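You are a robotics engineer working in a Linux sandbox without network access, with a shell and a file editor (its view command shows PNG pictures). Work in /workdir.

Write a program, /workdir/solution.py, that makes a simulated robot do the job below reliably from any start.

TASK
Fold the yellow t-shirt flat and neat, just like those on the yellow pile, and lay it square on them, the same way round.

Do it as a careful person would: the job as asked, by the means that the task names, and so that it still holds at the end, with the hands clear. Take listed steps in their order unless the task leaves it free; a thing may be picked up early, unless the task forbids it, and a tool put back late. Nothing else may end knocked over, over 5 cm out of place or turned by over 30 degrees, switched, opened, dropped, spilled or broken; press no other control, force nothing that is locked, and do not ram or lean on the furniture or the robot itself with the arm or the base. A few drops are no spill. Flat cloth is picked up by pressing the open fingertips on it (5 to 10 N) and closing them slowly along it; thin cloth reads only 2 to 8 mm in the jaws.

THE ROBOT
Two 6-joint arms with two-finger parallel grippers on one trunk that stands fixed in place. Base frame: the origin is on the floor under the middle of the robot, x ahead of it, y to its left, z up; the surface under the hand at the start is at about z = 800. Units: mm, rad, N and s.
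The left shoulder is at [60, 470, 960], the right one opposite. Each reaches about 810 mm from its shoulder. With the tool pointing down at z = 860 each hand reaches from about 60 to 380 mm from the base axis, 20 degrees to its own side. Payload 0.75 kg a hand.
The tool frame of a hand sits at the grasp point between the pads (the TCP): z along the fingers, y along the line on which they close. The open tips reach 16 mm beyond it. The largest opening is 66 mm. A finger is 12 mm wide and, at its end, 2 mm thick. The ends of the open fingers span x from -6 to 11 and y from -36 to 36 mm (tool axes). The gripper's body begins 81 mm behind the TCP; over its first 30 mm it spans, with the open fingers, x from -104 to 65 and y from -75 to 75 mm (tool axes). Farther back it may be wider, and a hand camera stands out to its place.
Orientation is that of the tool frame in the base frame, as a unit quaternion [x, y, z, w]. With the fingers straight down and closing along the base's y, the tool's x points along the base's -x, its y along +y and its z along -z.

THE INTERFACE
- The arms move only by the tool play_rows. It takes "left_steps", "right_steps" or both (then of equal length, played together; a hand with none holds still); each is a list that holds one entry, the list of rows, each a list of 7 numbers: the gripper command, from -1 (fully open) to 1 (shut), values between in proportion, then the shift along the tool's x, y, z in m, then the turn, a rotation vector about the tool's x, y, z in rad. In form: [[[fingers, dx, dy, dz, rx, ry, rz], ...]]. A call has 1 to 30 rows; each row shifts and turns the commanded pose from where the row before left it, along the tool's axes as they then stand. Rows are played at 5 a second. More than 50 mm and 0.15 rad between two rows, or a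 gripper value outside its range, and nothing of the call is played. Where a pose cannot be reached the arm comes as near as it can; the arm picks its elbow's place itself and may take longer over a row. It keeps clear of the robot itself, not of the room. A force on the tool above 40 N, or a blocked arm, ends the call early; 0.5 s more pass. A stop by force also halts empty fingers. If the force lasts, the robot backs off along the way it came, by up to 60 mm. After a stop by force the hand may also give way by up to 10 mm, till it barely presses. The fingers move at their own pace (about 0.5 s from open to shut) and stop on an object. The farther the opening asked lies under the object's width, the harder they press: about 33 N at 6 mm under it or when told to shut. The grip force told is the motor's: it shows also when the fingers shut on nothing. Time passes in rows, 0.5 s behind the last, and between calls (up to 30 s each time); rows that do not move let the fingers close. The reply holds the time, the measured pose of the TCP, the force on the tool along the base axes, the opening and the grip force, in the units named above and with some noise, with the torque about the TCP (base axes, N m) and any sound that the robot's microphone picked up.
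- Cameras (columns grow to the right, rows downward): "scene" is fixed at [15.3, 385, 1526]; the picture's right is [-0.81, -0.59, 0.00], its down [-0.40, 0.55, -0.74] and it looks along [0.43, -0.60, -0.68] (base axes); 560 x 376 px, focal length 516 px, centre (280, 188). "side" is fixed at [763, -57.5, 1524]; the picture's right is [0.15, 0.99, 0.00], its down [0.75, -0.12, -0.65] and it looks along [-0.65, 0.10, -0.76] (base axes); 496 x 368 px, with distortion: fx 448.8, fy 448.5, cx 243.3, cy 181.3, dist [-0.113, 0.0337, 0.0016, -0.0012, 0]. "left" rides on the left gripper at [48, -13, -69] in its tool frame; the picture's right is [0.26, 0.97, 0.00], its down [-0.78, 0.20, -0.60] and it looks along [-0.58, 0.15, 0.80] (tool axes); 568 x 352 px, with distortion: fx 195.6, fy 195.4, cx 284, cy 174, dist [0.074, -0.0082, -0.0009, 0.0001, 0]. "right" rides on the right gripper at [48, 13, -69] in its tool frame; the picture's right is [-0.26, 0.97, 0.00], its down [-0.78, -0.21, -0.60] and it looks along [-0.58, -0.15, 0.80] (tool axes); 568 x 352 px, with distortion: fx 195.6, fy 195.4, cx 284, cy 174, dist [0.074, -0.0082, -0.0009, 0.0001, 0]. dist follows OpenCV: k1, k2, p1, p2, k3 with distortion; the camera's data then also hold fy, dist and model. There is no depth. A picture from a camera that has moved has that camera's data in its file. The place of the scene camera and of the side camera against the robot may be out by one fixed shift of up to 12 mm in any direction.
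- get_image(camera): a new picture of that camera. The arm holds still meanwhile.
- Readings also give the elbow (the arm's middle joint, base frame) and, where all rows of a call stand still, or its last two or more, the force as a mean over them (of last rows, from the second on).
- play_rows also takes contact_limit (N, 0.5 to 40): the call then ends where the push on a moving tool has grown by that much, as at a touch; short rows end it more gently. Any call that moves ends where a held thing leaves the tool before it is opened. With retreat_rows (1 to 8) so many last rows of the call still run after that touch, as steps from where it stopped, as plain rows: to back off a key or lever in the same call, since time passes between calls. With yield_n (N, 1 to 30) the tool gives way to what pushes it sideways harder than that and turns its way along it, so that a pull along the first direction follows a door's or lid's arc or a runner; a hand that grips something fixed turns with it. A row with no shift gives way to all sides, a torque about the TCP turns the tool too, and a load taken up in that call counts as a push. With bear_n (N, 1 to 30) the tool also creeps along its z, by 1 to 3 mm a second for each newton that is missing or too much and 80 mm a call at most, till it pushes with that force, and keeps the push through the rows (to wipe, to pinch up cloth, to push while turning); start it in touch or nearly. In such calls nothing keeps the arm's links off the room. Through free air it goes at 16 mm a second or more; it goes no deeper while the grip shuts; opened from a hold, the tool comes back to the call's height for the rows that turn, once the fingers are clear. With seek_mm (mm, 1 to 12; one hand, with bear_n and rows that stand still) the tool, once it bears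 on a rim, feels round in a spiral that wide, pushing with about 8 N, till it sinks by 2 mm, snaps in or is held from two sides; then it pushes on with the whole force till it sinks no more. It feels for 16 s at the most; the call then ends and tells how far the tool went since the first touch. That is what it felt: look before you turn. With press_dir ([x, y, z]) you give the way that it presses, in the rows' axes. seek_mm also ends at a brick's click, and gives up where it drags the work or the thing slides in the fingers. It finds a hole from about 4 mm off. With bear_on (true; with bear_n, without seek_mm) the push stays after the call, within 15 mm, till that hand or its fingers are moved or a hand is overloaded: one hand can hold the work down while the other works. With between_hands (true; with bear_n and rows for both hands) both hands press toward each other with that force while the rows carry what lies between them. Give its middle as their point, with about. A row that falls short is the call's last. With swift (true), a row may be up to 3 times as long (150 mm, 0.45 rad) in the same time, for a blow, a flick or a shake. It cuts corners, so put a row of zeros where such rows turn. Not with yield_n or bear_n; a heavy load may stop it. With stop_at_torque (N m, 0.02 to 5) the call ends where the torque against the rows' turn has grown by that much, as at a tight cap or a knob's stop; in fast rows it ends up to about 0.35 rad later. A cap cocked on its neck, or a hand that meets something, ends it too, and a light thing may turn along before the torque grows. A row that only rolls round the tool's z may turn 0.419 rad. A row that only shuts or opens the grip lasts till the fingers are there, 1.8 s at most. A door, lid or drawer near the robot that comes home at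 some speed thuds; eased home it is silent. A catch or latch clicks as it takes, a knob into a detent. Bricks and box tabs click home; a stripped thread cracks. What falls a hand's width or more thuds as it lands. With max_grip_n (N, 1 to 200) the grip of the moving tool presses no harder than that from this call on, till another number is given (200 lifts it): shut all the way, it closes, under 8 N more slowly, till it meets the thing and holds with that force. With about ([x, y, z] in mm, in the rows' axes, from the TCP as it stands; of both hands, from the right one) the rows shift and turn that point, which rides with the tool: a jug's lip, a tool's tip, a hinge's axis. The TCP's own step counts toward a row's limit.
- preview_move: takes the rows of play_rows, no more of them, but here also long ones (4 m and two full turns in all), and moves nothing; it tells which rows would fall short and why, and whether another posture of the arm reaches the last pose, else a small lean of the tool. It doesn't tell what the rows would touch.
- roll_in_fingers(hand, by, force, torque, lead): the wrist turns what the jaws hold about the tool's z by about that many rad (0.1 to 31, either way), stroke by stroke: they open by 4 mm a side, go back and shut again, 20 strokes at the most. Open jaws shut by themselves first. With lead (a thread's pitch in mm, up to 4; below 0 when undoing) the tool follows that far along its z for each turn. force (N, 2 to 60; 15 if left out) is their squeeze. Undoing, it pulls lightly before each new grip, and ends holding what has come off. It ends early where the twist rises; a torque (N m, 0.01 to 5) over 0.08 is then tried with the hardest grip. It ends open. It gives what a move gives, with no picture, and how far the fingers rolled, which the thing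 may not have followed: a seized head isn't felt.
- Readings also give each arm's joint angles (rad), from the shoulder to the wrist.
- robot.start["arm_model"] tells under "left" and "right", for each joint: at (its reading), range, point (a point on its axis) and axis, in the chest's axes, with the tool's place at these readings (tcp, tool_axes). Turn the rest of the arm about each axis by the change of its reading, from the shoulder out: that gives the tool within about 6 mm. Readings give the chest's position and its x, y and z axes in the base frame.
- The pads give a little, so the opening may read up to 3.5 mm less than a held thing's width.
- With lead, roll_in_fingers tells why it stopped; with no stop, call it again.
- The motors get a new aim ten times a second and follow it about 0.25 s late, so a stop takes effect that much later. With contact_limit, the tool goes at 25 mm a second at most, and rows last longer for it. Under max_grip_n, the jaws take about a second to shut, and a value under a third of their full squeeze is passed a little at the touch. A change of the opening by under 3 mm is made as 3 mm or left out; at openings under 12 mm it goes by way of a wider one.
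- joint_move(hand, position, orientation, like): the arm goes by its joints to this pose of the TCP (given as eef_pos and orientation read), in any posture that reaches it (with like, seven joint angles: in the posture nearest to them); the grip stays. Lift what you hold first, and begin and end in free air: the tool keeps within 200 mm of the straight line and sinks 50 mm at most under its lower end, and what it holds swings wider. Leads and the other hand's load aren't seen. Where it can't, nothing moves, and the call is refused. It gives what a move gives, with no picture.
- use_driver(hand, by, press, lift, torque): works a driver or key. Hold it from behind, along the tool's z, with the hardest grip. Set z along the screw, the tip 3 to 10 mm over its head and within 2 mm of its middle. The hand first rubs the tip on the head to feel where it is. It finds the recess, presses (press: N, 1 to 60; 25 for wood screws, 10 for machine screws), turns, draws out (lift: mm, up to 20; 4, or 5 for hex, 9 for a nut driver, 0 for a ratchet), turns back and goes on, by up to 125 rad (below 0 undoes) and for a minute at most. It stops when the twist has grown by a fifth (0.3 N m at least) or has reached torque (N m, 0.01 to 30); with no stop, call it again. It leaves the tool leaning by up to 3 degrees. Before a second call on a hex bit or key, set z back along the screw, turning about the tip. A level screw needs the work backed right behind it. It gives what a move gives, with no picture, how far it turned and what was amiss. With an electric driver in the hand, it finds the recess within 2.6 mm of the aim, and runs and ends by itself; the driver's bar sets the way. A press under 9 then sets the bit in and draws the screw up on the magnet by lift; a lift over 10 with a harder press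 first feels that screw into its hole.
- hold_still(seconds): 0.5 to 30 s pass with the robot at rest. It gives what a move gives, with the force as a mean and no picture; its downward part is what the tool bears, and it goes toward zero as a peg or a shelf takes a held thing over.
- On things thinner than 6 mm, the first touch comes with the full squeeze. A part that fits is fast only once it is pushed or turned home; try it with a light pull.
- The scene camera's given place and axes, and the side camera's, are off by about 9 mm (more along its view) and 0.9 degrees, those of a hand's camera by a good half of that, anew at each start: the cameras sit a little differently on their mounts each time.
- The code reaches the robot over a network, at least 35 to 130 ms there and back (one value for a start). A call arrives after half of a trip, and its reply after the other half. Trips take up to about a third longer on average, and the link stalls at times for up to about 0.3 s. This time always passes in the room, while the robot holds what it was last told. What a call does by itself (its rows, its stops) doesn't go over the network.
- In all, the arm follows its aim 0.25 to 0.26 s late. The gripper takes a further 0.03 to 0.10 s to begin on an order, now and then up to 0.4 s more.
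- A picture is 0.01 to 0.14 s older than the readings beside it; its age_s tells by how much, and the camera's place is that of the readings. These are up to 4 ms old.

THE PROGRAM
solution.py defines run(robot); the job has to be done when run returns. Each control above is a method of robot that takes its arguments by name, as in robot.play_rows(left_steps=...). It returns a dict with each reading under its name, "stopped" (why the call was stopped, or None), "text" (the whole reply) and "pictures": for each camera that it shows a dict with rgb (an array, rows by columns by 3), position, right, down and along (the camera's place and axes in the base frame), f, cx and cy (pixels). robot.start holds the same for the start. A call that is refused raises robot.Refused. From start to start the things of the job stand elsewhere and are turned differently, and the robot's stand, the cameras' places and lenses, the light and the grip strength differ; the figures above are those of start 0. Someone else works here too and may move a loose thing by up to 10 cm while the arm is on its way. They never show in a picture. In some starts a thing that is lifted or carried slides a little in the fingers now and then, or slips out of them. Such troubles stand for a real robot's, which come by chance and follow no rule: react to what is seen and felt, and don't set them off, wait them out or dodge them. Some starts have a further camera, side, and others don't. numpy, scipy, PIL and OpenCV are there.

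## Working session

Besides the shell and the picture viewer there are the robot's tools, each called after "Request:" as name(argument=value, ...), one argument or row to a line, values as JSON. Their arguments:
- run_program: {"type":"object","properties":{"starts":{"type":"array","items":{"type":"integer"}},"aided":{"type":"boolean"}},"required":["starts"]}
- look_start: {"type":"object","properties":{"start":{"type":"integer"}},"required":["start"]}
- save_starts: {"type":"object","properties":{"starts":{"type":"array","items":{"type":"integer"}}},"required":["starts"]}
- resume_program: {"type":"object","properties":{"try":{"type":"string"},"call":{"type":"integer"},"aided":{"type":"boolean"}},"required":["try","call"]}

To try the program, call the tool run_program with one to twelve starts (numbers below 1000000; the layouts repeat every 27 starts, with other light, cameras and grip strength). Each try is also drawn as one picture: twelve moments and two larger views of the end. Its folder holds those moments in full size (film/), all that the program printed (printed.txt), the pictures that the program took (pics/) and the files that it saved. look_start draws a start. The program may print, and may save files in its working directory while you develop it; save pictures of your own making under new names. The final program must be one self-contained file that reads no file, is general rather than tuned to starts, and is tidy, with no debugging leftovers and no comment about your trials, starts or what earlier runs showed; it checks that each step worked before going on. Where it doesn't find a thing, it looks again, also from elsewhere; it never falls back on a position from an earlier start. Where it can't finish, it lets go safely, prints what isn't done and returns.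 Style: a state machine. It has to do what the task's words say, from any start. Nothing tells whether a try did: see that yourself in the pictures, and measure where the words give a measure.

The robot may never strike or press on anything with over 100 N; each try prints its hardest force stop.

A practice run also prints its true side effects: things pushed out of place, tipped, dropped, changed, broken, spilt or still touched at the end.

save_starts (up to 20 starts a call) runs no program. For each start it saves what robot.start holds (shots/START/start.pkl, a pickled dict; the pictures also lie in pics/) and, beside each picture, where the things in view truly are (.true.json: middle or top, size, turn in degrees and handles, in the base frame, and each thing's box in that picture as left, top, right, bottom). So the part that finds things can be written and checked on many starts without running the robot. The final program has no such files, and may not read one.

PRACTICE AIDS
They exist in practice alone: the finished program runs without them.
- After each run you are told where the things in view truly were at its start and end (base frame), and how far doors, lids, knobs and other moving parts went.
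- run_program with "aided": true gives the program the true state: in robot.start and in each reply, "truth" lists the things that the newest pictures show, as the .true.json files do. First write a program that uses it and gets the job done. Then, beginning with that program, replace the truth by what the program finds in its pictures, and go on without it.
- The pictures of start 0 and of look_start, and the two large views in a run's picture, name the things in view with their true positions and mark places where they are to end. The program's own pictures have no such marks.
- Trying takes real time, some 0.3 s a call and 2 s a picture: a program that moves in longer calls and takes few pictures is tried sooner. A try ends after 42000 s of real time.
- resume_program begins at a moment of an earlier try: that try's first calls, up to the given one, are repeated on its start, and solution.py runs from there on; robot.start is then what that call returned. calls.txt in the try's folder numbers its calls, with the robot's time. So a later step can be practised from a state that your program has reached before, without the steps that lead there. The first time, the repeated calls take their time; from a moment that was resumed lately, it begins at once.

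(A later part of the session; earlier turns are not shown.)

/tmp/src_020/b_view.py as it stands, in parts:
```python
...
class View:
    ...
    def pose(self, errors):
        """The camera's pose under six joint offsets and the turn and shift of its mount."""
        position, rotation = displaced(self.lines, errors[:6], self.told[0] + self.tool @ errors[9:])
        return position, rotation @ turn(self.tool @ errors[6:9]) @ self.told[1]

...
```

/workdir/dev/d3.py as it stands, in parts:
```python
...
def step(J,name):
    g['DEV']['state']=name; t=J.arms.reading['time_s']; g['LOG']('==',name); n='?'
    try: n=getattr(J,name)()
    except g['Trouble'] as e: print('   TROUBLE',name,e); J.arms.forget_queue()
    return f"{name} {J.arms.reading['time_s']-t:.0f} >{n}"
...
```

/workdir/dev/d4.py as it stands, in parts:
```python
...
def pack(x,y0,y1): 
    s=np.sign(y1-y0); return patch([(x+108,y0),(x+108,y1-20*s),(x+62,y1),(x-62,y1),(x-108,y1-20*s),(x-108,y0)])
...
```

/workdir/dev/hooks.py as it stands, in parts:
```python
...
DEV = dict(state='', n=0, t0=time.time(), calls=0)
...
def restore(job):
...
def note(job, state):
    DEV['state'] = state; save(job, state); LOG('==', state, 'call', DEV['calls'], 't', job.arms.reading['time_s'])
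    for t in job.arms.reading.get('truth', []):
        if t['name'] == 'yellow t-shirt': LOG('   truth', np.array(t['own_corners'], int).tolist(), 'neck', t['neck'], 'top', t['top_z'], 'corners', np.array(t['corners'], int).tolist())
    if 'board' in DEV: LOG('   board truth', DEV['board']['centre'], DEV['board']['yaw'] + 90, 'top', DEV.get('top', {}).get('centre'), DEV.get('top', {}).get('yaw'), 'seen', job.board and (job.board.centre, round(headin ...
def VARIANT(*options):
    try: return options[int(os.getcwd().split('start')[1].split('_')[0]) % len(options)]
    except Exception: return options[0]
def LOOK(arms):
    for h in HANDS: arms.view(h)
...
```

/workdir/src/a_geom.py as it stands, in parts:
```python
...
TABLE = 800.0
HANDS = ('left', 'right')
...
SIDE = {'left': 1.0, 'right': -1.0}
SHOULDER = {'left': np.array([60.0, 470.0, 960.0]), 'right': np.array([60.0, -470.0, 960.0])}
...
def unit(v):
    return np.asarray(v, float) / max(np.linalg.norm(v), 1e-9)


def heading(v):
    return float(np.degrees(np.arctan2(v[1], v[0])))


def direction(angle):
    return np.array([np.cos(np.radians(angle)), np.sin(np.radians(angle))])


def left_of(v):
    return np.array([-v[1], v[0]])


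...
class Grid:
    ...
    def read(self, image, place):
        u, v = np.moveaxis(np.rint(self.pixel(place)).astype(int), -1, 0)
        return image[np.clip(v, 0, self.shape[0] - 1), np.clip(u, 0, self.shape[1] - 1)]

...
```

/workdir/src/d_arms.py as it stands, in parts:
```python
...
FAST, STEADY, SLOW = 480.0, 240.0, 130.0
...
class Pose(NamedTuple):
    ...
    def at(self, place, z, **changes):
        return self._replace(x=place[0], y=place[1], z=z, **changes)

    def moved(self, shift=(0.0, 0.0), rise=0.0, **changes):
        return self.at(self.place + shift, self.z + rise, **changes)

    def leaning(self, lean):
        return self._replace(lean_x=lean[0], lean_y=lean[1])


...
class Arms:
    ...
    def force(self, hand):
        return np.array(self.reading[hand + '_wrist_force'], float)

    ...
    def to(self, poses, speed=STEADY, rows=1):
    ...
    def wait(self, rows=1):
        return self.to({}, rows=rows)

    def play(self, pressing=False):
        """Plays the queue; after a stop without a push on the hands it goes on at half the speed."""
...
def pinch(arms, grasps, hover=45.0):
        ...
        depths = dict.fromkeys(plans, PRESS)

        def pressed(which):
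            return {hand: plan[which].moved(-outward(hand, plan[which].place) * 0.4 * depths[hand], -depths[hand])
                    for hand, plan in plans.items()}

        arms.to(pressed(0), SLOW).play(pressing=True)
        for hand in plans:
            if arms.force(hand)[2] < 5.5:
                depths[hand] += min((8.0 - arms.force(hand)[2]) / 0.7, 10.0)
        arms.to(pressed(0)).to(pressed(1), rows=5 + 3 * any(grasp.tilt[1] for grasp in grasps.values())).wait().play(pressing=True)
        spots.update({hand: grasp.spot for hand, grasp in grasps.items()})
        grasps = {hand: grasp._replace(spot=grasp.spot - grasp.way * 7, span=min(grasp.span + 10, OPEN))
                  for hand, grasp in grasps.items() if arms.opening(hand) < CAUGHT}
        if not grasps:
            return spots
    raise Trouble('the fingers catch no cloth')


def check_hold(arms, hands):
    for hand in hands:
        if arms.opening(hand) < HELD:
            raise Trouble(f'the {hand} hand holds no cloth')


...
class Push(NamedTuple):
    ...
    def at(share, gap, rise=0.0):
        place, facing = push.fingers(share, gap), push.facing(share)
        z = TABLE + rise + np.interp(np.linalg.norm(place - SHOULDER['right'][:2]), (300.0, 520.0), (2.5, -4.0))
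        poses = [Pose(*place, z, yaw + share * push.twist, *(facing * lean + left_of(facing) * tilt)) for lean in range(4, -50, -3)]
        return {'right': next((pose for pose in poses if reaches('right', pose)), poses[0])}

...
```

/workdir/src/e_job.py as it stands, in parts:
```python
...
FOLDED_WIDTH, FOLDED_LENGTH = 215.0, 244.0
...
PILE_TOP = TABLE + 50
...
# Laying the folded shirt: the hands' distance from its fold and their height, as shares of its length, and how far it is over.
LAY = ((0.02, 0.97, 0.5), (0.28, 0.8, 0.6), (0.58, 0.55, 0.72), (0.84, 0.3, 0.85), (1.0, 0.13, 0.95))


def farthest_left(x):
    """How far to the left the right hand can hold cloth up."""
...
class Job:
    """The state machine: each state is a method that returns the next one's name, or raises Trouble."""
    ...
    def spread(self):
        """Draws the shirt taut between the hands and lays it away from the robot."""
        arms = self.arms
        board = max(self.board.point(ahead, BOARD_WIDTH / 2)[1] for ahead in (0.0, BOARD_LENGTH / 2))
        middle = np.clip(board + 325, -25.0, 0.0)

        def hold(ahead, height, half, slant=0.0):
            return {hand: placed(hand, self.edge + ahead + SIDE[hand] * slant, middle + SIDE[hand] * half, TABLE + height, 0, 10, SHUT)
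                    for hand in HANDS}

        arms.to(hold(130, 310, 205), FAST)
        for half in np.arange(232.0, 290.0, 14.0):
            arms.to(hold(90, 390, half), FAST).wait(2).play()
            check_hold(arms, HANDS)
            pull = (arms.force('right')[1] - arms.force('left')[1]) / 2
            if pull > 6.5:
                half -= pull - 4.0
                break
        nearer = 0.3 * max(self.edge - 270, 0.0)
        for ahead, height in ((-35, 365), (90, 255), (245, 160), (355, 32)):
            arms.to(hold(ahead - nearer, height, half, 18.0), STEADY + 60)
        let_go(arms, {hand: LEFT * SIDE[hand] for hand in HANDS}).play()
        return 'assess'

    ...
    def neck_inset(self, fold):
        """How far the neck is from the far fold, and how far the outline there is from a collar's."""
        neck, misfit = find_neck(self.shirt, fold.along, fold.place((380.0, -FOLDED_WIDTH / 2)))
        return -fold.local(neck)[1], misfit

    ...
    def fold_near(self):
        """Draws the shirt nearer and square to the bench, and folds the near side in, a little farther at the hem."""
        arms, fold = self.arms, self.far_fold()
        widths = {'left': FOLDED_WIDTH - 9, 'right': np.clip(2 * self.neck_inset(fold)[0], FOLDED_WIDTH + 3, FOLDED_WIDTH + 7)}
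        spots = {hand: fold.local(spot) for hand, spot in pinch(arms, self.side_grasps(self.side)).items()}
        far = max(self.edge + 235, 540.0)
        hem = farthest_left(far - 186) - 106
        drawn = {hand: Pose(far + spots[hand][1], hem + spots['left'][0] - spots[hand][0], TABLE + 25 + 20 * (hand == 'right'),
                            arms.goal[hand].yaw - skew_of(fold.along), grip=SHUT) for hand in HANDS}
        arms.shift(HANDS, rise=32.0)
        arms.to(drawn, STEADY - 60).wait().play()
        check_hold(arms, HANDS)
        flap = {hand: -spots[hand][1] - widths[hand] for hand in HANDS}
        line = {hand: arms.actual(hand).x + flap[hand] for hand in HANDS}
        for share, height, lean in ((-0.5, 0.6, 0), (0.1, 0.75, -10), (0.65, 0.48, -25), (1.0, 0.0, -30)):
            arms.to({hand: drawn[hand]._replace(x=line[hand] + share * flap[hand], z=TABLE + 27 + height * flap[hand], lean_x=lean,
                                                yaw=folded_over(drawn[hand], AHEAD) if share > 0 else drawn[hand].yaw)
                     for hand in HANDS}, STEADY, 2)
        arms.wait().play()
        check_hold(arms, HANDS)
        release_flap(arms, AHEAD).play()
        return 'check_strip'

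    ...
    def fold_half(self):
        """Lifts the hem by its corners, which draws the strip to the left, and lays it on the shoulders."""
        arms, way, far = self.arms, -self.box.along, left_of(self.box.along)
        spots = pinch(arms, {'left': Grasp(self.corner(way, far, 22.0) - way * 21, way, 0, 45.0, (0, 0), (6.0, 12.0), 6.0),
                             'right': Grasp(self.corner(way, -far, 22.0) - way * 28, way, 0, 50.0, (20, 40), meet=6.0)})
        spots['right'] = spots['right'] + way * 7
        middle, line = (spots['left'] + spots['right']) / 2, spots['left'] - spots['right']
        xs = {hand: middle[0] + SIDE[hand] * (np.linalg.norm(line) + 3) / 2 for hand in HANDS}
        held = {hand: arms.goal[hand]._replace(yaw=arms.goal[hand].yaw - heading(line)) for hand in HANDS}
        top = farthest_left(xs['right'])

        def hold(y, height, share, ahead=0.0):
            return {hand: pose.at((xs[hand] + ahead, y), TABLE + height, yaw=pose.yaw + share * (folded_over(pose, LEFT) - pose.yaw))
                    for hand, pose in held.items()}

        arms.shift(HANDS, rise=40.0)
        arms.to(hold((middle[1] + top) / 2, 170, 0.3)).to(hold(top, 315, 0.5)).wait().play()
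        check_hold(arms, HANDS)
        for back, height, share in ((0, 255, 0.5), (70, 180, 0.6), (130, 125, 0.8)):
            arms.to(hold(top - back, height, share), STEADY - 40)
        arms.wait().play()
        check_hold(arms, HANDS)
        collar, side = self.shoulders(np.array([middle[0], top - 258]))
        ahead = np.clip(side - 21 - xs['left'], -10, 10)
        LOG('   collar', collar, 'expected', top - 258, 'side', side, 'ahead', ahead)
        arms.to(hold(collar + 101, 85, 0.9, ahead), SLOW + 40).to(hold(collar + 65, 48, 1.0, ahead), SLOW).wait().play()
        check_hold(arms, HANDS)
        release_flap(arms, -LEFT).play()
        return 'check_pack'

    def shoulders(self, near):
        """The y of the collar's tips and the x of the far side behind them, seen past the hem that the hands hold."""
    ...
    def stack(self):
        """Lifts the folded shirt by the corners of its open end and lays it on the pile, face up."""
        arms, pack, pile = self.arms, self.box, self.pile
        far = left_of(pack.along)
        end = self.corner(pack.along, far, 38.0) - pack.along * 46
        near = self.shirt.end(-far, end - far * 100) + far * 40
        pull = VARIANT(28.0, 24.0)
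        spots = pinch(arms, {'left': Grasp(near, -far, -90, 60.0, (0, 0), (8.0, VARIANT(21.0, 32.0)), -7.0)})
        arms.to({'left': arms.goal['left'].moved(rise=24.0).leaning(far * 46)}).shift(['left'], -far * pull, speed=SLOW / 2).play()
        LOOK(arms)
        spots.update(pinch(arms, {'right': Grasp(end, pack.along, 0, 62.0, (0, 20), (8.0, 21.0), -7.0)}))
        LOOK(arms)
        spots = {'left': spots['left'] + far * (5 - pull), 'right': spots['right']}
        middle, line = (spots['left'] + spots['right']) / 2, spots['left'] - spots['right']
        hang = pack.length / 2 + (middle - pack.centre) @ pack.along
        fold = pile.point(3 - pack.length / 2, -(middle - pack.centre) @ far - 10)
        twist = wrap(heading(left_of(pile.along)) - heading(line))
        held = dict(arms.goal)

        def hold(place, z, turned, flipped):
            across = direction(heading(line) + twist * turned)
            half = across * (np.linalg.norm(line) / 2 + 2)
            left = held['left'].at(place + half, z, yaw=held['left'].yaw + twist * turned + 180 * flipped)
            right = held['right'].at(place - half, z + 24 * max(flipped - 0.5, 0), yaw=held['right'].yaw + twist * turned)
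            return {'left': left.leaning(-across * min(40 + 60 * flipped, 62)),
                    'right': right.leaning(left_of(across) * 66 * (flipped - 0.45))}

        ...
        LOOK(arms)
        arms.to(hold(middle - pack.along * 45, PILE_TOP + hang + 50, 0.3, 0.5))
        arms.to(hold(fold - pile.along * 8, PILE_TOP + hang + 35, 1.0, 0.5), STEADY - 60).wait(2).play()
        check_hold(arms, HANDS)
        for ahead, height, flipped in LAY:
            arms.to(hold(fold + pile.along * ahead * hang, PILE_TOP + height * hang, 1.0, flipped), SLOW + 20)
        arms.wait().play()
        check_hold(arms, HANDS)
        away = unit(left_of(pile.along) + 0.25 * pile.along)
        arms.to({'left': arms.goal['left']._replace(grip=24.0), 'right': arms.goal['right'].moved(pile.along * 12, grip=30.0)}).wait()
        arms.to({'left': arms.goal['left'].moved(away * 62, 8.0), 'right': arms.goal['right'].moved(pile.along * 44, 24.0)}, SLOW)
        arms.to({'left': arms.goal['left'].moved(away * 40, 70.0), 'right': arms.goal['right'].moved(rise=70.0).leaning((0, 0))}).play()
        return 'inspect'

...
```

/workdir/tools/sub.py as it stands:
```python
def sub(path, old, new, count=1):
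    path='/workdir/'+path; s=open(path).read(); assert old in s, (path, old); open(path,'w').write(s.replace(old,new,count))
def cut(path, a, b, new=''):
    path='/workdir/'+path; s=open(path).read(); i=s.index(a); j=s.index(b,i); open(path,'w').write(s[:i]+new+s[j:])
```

View /workdir/view/a.png

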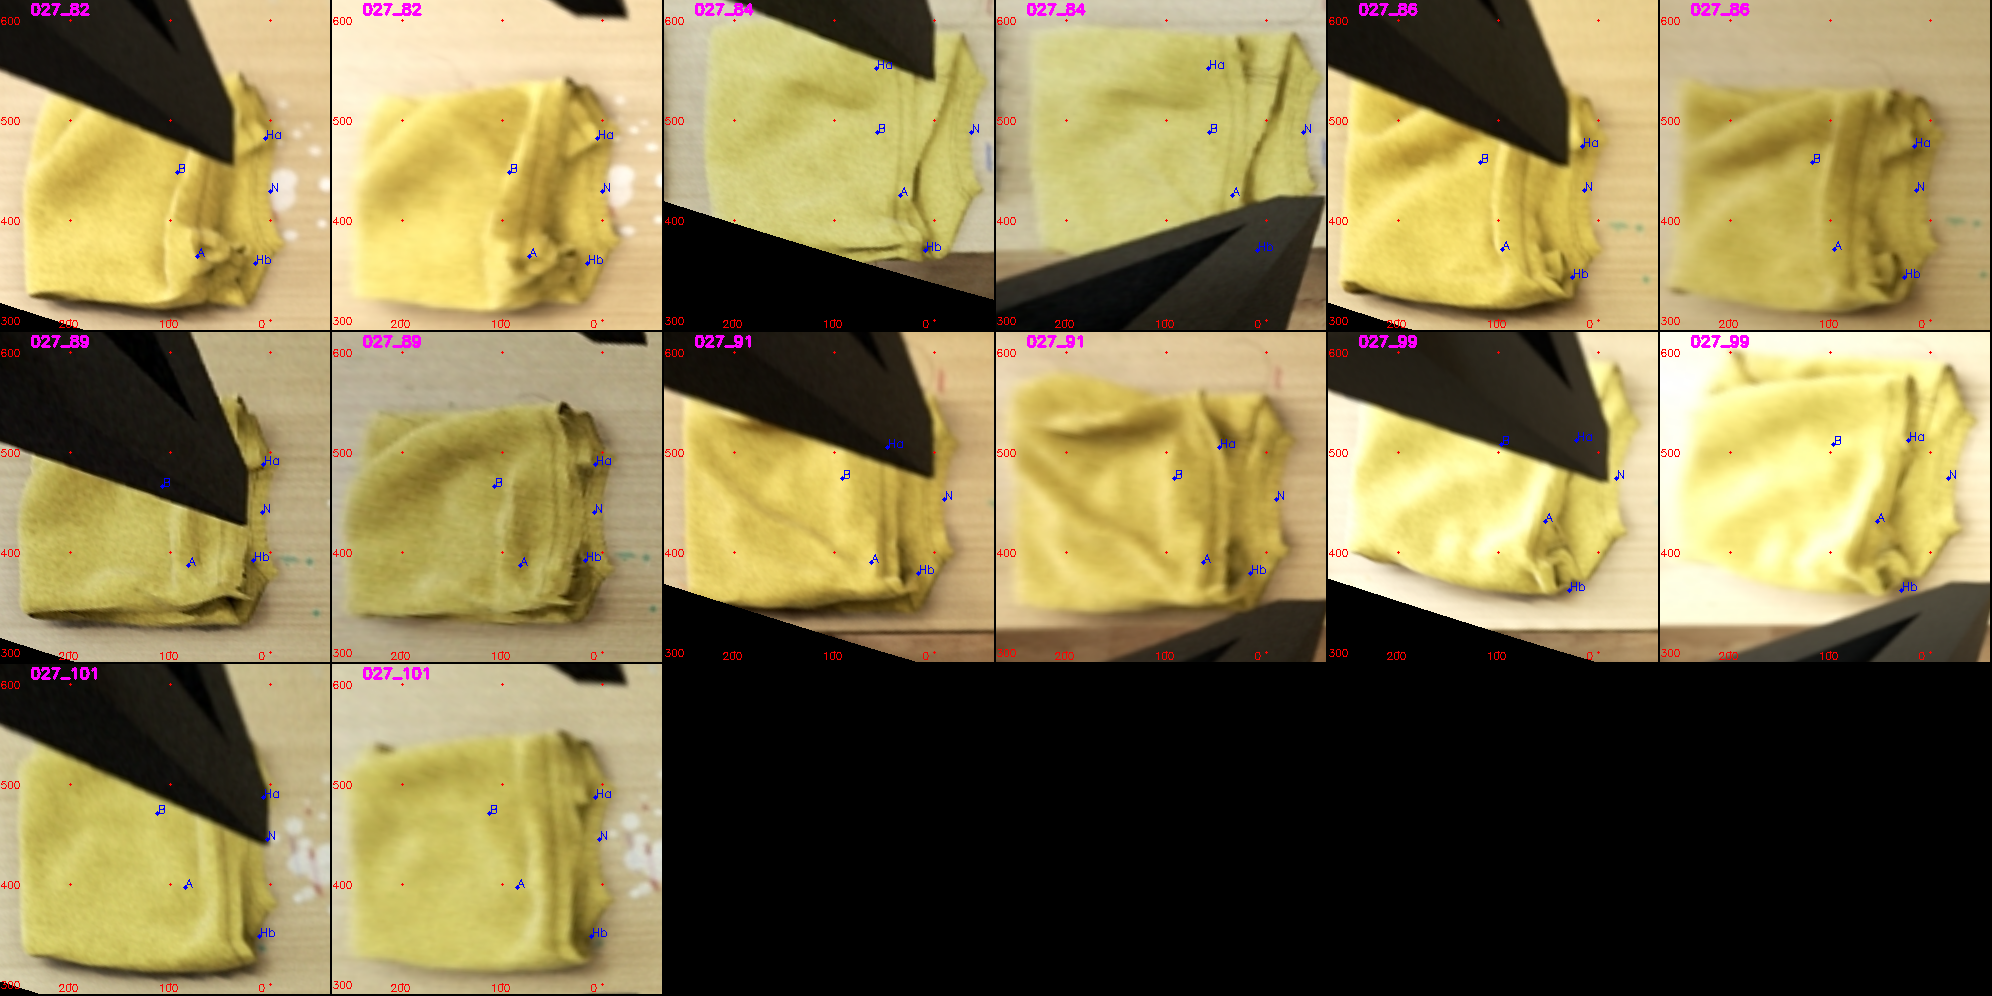

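```bash
cd /workdir && cat tools/sub.py tools/build.sh
cat > /tmp/ed.py <<'EOF'
exec(open('/workdir/tools/sub.py').read())
J='/workdir/src/e_job.py'; D='/workdir/src/d_arms.py'
sub(D,'''            if arms.force(hand)[2] < 5.5:
                depths[hand] += min((8.0 - arms.force(hand)[2]) / 0.7, 10.0)
''','''            push, stretch = arms.force(hand)[2], np.linalg.norm(arms.goal[hand].place - SHOULDER[hand][:2])
            if not 5.5 < push < 14:
                depths[hand] += np.clip((np.clip(push, 8, 11) - push) / np.interp(stretch, (500, 630), (1.6, 0.7)), -4, 10)
''')
sub(J,'''            if pull > 6.5:
                half -= pull - 4.0
                break
        nearer = 0.3 * max(self.edge - 270, 0.0)
        for ahead, height in ((-35, 365), (90, 255), (245, 160), (355, 32)):
            arms.to(hold(ahead - nearer, height, half, 18.0), STEADY + 60)
''','''            if pull > 6.5:
                break
        half -= 4 * np.clip(pull - 4.0, 0.0, 6.0)
        nearer = 0.3 * max(self.edge - 270, 0.0)
        for ahead, height, slack in ((-35, 365, 0), (90, 255, 0), (245, 160, 4), (355, 32, 16)):
            arms.to(hold(ahead - nearer, height, half - slack, 18.0), STEADY + 60)
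''')
sub(J,'''        """Draws the shirt taut between the hands and lays it away from the robot."""''','''        """Draws the shirt taut between the hands and lays it away from the robot, easing off so that it does not snap back."""''')
sub(J,"{'left': FOLDED_WIDTH - 9, 'right': np.clip(2 * self.neck_inset(fold)[0], FOLDED_WIDTH + 3, FOLDED_WIDTH + 7)}","{'left': FOLDED_WIDTH - 15, 'right': np.clip(2 * self.neck_inset(fold)[0], FOLDED_WIDTH + 6, FOLDED_WIDTH + 10)}")
sub(J,"far = max(self.edge + 235, 540.0)","far = max(self.edge + 248, 540.0)")
sub(J,"((0, 255, 0.5), (70, 180, 0.6), (130, 125, 0.8))","((8, 260, 0.5), (68, 205, 0.6), (128, 155, 0.8))")
sub(J,'''        collar, side = self.shoulders(np.array([middle[0], top - 258]))
        ahead = np.clip(side - 21 - xs['left'], -10, 10)
''','''        collar, side = self.shoulders(np.array([middle[0], top - 245]))
        ahead = side - 19 - xs['left']
        ahead = np.clip(ahead, -8, 12) if abs(ahead) < 35 else 0.0
''')
sub(J,"'expected', top - 258","'expected', top - 245")
sub(J,"arms.to(hold(collar + 101, 85, 0.9, ahead), SLOW + 40).to(hold(collar + 65, 48, 1.0, ahead), SLOW)","arms.to(hold(collar + 76, 100, 0.9, ahead), SLOW + 40).to(hold(collar + 54, 40, 1.0, ahead), SLOW)")
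sub(J,"        pull = VARIANT(28.0, 24.0)\n","        pull = 26.0\n")
sub(J,"(8.0, VARIANT(21.0, 32.0))","(8.0, 21.0)")
sub(J,'''speed=SLOW / 2).play()
        LOOK(arms)
''','''speed=SLOW / 2).play()
''')
sub(J,'''(8.0, 21.0), -7.0)}))
        LOOK(arms)
''','''(8.0, 21.0), -7.0)}))
''')
cut(J,"        def hold(place, z, turned, flipped):","        away = unit(",'''        def hold(place, z, turned, flipped, ahead=0.0, height=0.0):
            across = direction(heading(line) + twist * turned)
            poses = {hand: held[hand].at(place + SIDE[hand] * across * (np.linalg.norm(line) / 2 + 2) + pile.along * ahead * (hang + LEAD[hand]),
                                         z + height * (hang + LEAD[hand]), yaw=held[hand].yaw + twist * turned) for hand in HANDS}
            return {'left': poses['left']._replace(yaw=poses['left'].yaw + 180 * flipped).leaning(-across * min(40 + 60 * flipped, 62)),
                    'right': poses['right'].moved(rise=20 * max(flipped - 0.5, 0)).leaning(left_of(across) * 66 * (flipped - 0.45))}

        arms.to({hand: pose.at(pose.place, TABLE + 45) for hand, pose in held.items()})
        arms.to(hold(middle - pack.along * 45, TABLE, 0.1, 0.3, height=0.8))
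        arms.to(hold(middle - pack.along * 45, PILE_TOP + 50, 0.3, 0.5, height=1.0))
        arms.to(hold(fold - pile.along * 8, PILE_TOP + 35, 1.0, 0.5, height=1.0), STEADY - 60).wait(2).play()
        check_hold(arms, HANDS)
        LOOK(arms)
        for ahead, height, flipped in LAY:
            arms.to(hold(fold, PILE_TOP, 1.0, flipped, ahead, height), SLOW + 20)
        arms.wait().play()
        check_hold(arms, HANDS)
''')
sub(J,"(1.0, 0.13, 0.95))\n","(1.0, 0.13, 0.95))\n# The right hand's pinch pushes the shoulder in before it takes it, so more of the shirt hangs from that hand.\nLEAD = {'left': -5.0, 'right': 17.0}\n")
sub(J,"@ far - 10)","@ far - 8)")
EOF
python3 /tmp/ed.py && sed -n '/def stack/,/def inspect/p' src/e_job.py && cat > dev/r8.py <<'EOF'
def run(robot):
    job = Job(robot)
    state = restore(job) or 'calibrate'
    DEV['peek'] = True
    while state not in ('done', 'put_back', 'clear_pile', 'recover', 'assess'):
        state = job.step(state)
    note(job, state)
EOF
export OMP_NUM_THREADS=1; tools/build.sh r8 && python3 tools/dry.py dev/d3.py
```

```text
def sub(path, old, new, count=1):
    path='/workdir/'+path; s=open(path).read(); assert old in s, (path, old); open(path,'w').write(s.replace(old,new,count))
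def cut(path, a, b, new=''):
    path='/workdir/'+path; s=open(path).read(); i=s.index(a); j=s.index(b,i); open(path,'w').write(s[:i]+new+s[j:])
#!/bin/bash
cd /workdir; cat src/[a-y]_*.py dev/hooks.py dev/$1.py > solution.py; python3 -m py_compile solution.py && echo built
built
270
   board [ 401. -199.    3.]
   board [ 500. -570.   15.]
['pick_up 12 >trail', 'trail 3 >take_tail', 'take_tail 11 >spread', 'spread 7 >assess', 'assess 2 >cross', 'assess 1 >cross', 'cross 5 >spread', 'spread 7 >assess', 'assess 2 >lay_flat', 'lay_flat 17 >assess', 'assess 4 >fold_near', 'fold_near 11 >check_strip', 'check_strip 4 >fold_half', 'fold_half 14 >check_pack', 'check_pack 4 >fetch_pile', 'fetch_pile 21 >stack', 'stack 28 >inspect', 'inspect 9 >clear_pile', 'clear_pile 21 >put_back', 'put_back 12 >assess'] 193.6
320
   board [ 411. -556.   -3.]
   board [ 393. -207.   -3.]
   board [ 463. -468.   21.]
   board [ 487. -573.   -7.]
['pick_up 13 >trail', 'trail 3 >take_tail', 'take_tail 11 >spread', 'spread 7 >assess', 'assess 2 >cross', 'assess 1 >cross', 'cross 5 >spread', 'spread 7 >assess', 'assess 2 >lay_flat', 'lay_flat 17 >assess', 'assess 4 >fold_near', 'fold_near 11 >check_strip', 'check_strip 4 >fold_half', 'fold_half 14 >check_pack', 'check_pack 4 >fetch_pile', 'fetch_pile 28 >stack', 'stack 28 >inspect', 'inspect 9 >clear_pile', 'clear_pile 22 >put_back', 'put_back 20 >assess'] 209.8
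370
   board [ 455. -570.    0.]
   board [ 420. -233.    0.]
   board [ 480. -574.    8.]
['pick_up 13 >trail', 'trail 3 >take_tail', 'take_tail 11 >spread', 'spread 7 >assess', 'assess 2 >cross', 'assess 1 >cross', 'cross 5 >spread', 'spread 7 >assess', 'assess 2 >lay_flat', 'lay_flat 16 >assess', 'assess 4 >fold_near', 'fold_near 11 >check_strip', 'check_strip 4 >fold_half', 'fold_half 14 >check_pack', 'check_pack 4 >fetch_pile', 'fetch_pile 27 >stack', 'stack 28 >inspect', 'inspect 9 >clear_pile', 'clear_pile 22 >put_back', 'put_back 12 >assess'] 200.8Traceback (most recent call last):
  File "/tmp/ed.py", line 3, in <module>
    sub(D,'''            if arms.force(hand)[2] < 5.5:
    ~~~^^^^^^^^^^^^^^^^^^^^^^^^^^^^^^^^^^^^^^^^^^^^^^^
                    depths[hand] += min((8.0 - arms.force(hand)[2]) / 0.7, 10.0)
                    ^^^^^^^^^^^^^^^^^^^^^^^^^^^^^^^^^^^^^^^^^^^^^^^^^^^^^^^^^^^^
    ...<2 lines>...
                    depths[hand] += np.clip((np.clip(push, 8, 11) - push) / np.interp(stretch, (500, 630), (1.6, 0.7)), -4, 10)
                    ^^^^^^^^^^^^^^^^^^^^^^^^^^^^^^^^^^^^^^^^^^^^^^^^^^^^^^^^^^^^^^^^^^^^^^^^^^^^^^^^^^^^^^^^^^^^^^^^^^^^^^^^^^^
    ''')
    ^^^^
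  File "<string>", line 2, in sub
FileNotFoundError: [Errno 2] No such file or directory: '/workdir//workdir/src/d_arms.py'
cat: dev/r8.py: No such file or directory
```

```bash
cd /workdir; cat /tmp/ed.py; cat tools/sub.py; cat tools/build.sh; wc -l src/*.py dev/*.py
```

```text
exec(open('/workdir/tools/sub.py').read())
J='/workdir/src/e_job.py'; D='/workdir/src/d_arms.py'
sub(D,'''            if arms.force(hand)[2] < 5.5:
                depths[hand] += min((8.0 - arms.force(hand)[2]) / 0.7, 10.0)
''','''            push, stretch = arms.force(hand)[2], np.linalg.norm(arms.goal[hand].place - SHOULDER[hand][:2])
            if not 5.5 < push < 14:
                depths[hand] += np.clip((np.clip(push, 8, 11) - push) / np.interp(stretch, (500, 630), (1.6, 0.7)), -4, 10)
''')
sub(J,'''            if pull > 6.5:
                half -= pull - 4.0
                break
        nearer = 0.3 * max(self.edge - 270, 0.0)
        for ahead, height in ((-35, 365), (90, 255), (245, 160), (355, 32)):
            arms.to(hold(ahead - nearer, height, half, 18.0), STEADY + 60)
''','''            if pull > 6.5:
                break
        half -= 4 * np.clip(pull - 4.0, 0.0, 6.0)
        nearer = 0.3 * max(self.edge - 270, 0.0)
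        for ahead, height, slack in ((-35, 365, 0), (90, 255, 0), (245, 160, 4), (355, 32, 16)):
            arms.to(hold(ahead - nearer, height, half - slack, 18.0), STEADY + 60)
''')
sub(J,'''        """Draws the shirt taut between the hands and lays it away from the robot."""''','''        """Draws the shirt taut between the hands and lays it away from the robot, easing off so that it does not snap back."""''')
sub(J,"{'left': FOLDED_WIDTH - 9, 'right': np.clip(2 * self.neck_inset(fold)[0], FOLDED_WIDTH + 3, FOLDED_WIDTH + 7)}","{'left': FOLDED_WIDTH - 15, 'right': np.clip(2 * self.neck_inset(fold)[0], FOLDED_WIDTH + 6, FOLDED_WIDTH + 10)}")
sub(J,"far = max(self.edge + 235, 540.0)","far = max(self.edge + 248, 540.0)")
sub(J,"((0, 255, 0.5), (70, 180, 0.6), (130, 125, 0.8))","((8, 260, 0.5), (68, 205, 0.6), (128, 155, 0.8))")
sub(J,'''        collar, side = self.shoulders(np.array([middle[0], top - 258]))
        ahead = np.clip(side - 21 - xs['left'], -10, 10)
''','''        collar, side = self.shoulders(np.array([middle[0], top - 245]))
        ahead = side - 19 - xs['left']
        ahead = np.clip(ahead, -8, 12) if abs(ahead) < 35 else 0.0
''')
sub(J,"'expected', top - 258","'expected', top - 245")
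sub(J,"arms.to(hold(collar + 101, 85, 0.9, ahead), SLOW + 40).to(hold(collar + 65, 48, 1.0, ahead), SLOW)","arms.to(hold(collar + 76, 100, 0.9, ahead), SLOW + 40).to(hold(collar + 54, 40, 1.0, ahead), SLOW)")
sub(J,"        pull = VARIANT(28.0, 24.0)\n","        pull = 26.0\n")
sub(J,"(8.0, VARIANT(21.0, 32.0))","(8.0, 21.0)")
sub(J,'''speed=SLOW / 2).play()
        LOOK(arms)
''','''speed=SLOW / 2).play()
''')
sub(J,'''(8.0, 21.0), -7.0)}))
        LOOK(arms)
''','''(8.0, 21.0), -7.0)}))
''')
cut(J,"        def hold(place, z, turned, flipped):","        away = unit(",'''        def hold(place, z, turned, flipped, ahead=0.0, height=0.0):
            across = direction(heading(line) + twist * turned)
            poses = {hand: held[hand].at(place + SIDE[hand] * across * (np.linalg.norm(line) / 2 + 2) + pile.along * ahead * (hang + LEAD[hand]),
                                         z + height * (hang + LEAD[hand]), yaw=held[hand].yaw + twist * turned) for hand in HANDS}
            return {'left': poses['left']._replace(yaw=poses['left'].yaw + 180 * flipped).leaning(-across * min(40 + 60 * flipped, 62)),
                    'right': poses['right'].moved(rise=20 * max(flipped - 0.5, 0)).leaning(left_of(across) * 66 * (flipped - 0.45))}

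        arms.to({hand: pose.at(pose.place, TABLE + 45) for hand, pose in held.items()})
        arms.to(hold(middle - pack.along * 45, TABLE, 0.1, 0.3, height=0.8))
        arms.to(hold(middle - pack.along * 45, PILE_TOP + 50, 0.3, 0.5, height=1.0))
        arms.to(hold(fold - pile.along * 8, PILE_TOP + 35, 1.0, 0.5, height=1.0), STEADY - 60).wait(2).play()
        check_hold(arms, HANDS)
        LOOK(arms)
        for ahead, height, flipped in LAY:
            arms.to(hold(fold, PILE_TOP, 1.0, flipped, ahead, height), SLOW + 20)
        arms.wait().play()
        check_hold(arms, HANDS)
''')
sub(J,"(1.0, 0.13, 0.95))\n","(1.0, 0.13, 0.95))\n# The right hand's pinch pushes the shoulder in before it takes it, so more of the shirt hangs from that hand.\nLEAD = {'left': -5.0, 'right': 17.0}\n")
sub(J,"@ far - 10)","@ far - 8)")
def sub(path, old, new, count=1):
    path='/workdir/'+path; s=open(path).read(); assert old in s, (path, old); open(path,'w').write(s.replace(old,new,count))
def cut(path, a, b, new=''):
    path='/workdir/'+path; s=open(path).read(); i=s.index(a); j=s.index(b,i); open(path,'w').write(s[:i]+new+s[j:])
#!/bin/bash
cd /workdir; cat src/[a-y]_*.py dev/hooks.py dev/$1.py > solution.py; python3 -m py_compile solution.py && echo built
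   127 src/a_geom.py
   139 src/b_view.py
   277 src/c_sight.py
   494 src/d_arms.py
   592 src/e_job.py
    19 dev/cam.py
    37 dev/d3.py
    12 dev/d4.py
    16 dev/e1.py
    13 dev/e2.py
    27 dev/e3.py
    44 dev/e4.py
    24 dev/e5.py
     7 dev/e6.py
     3 dev/exp.py
    82 dev/hooks.py
    18 dev/kin.py
   107 dev/lib0.py
    10 dev/r1.py
    27 dev/r2.py
    30 dev/r3.py
    19 dev/r4.py
    19 dev/r5.py
    26 dev/r6.py
     9 dev/r7.py
  2178 total
```

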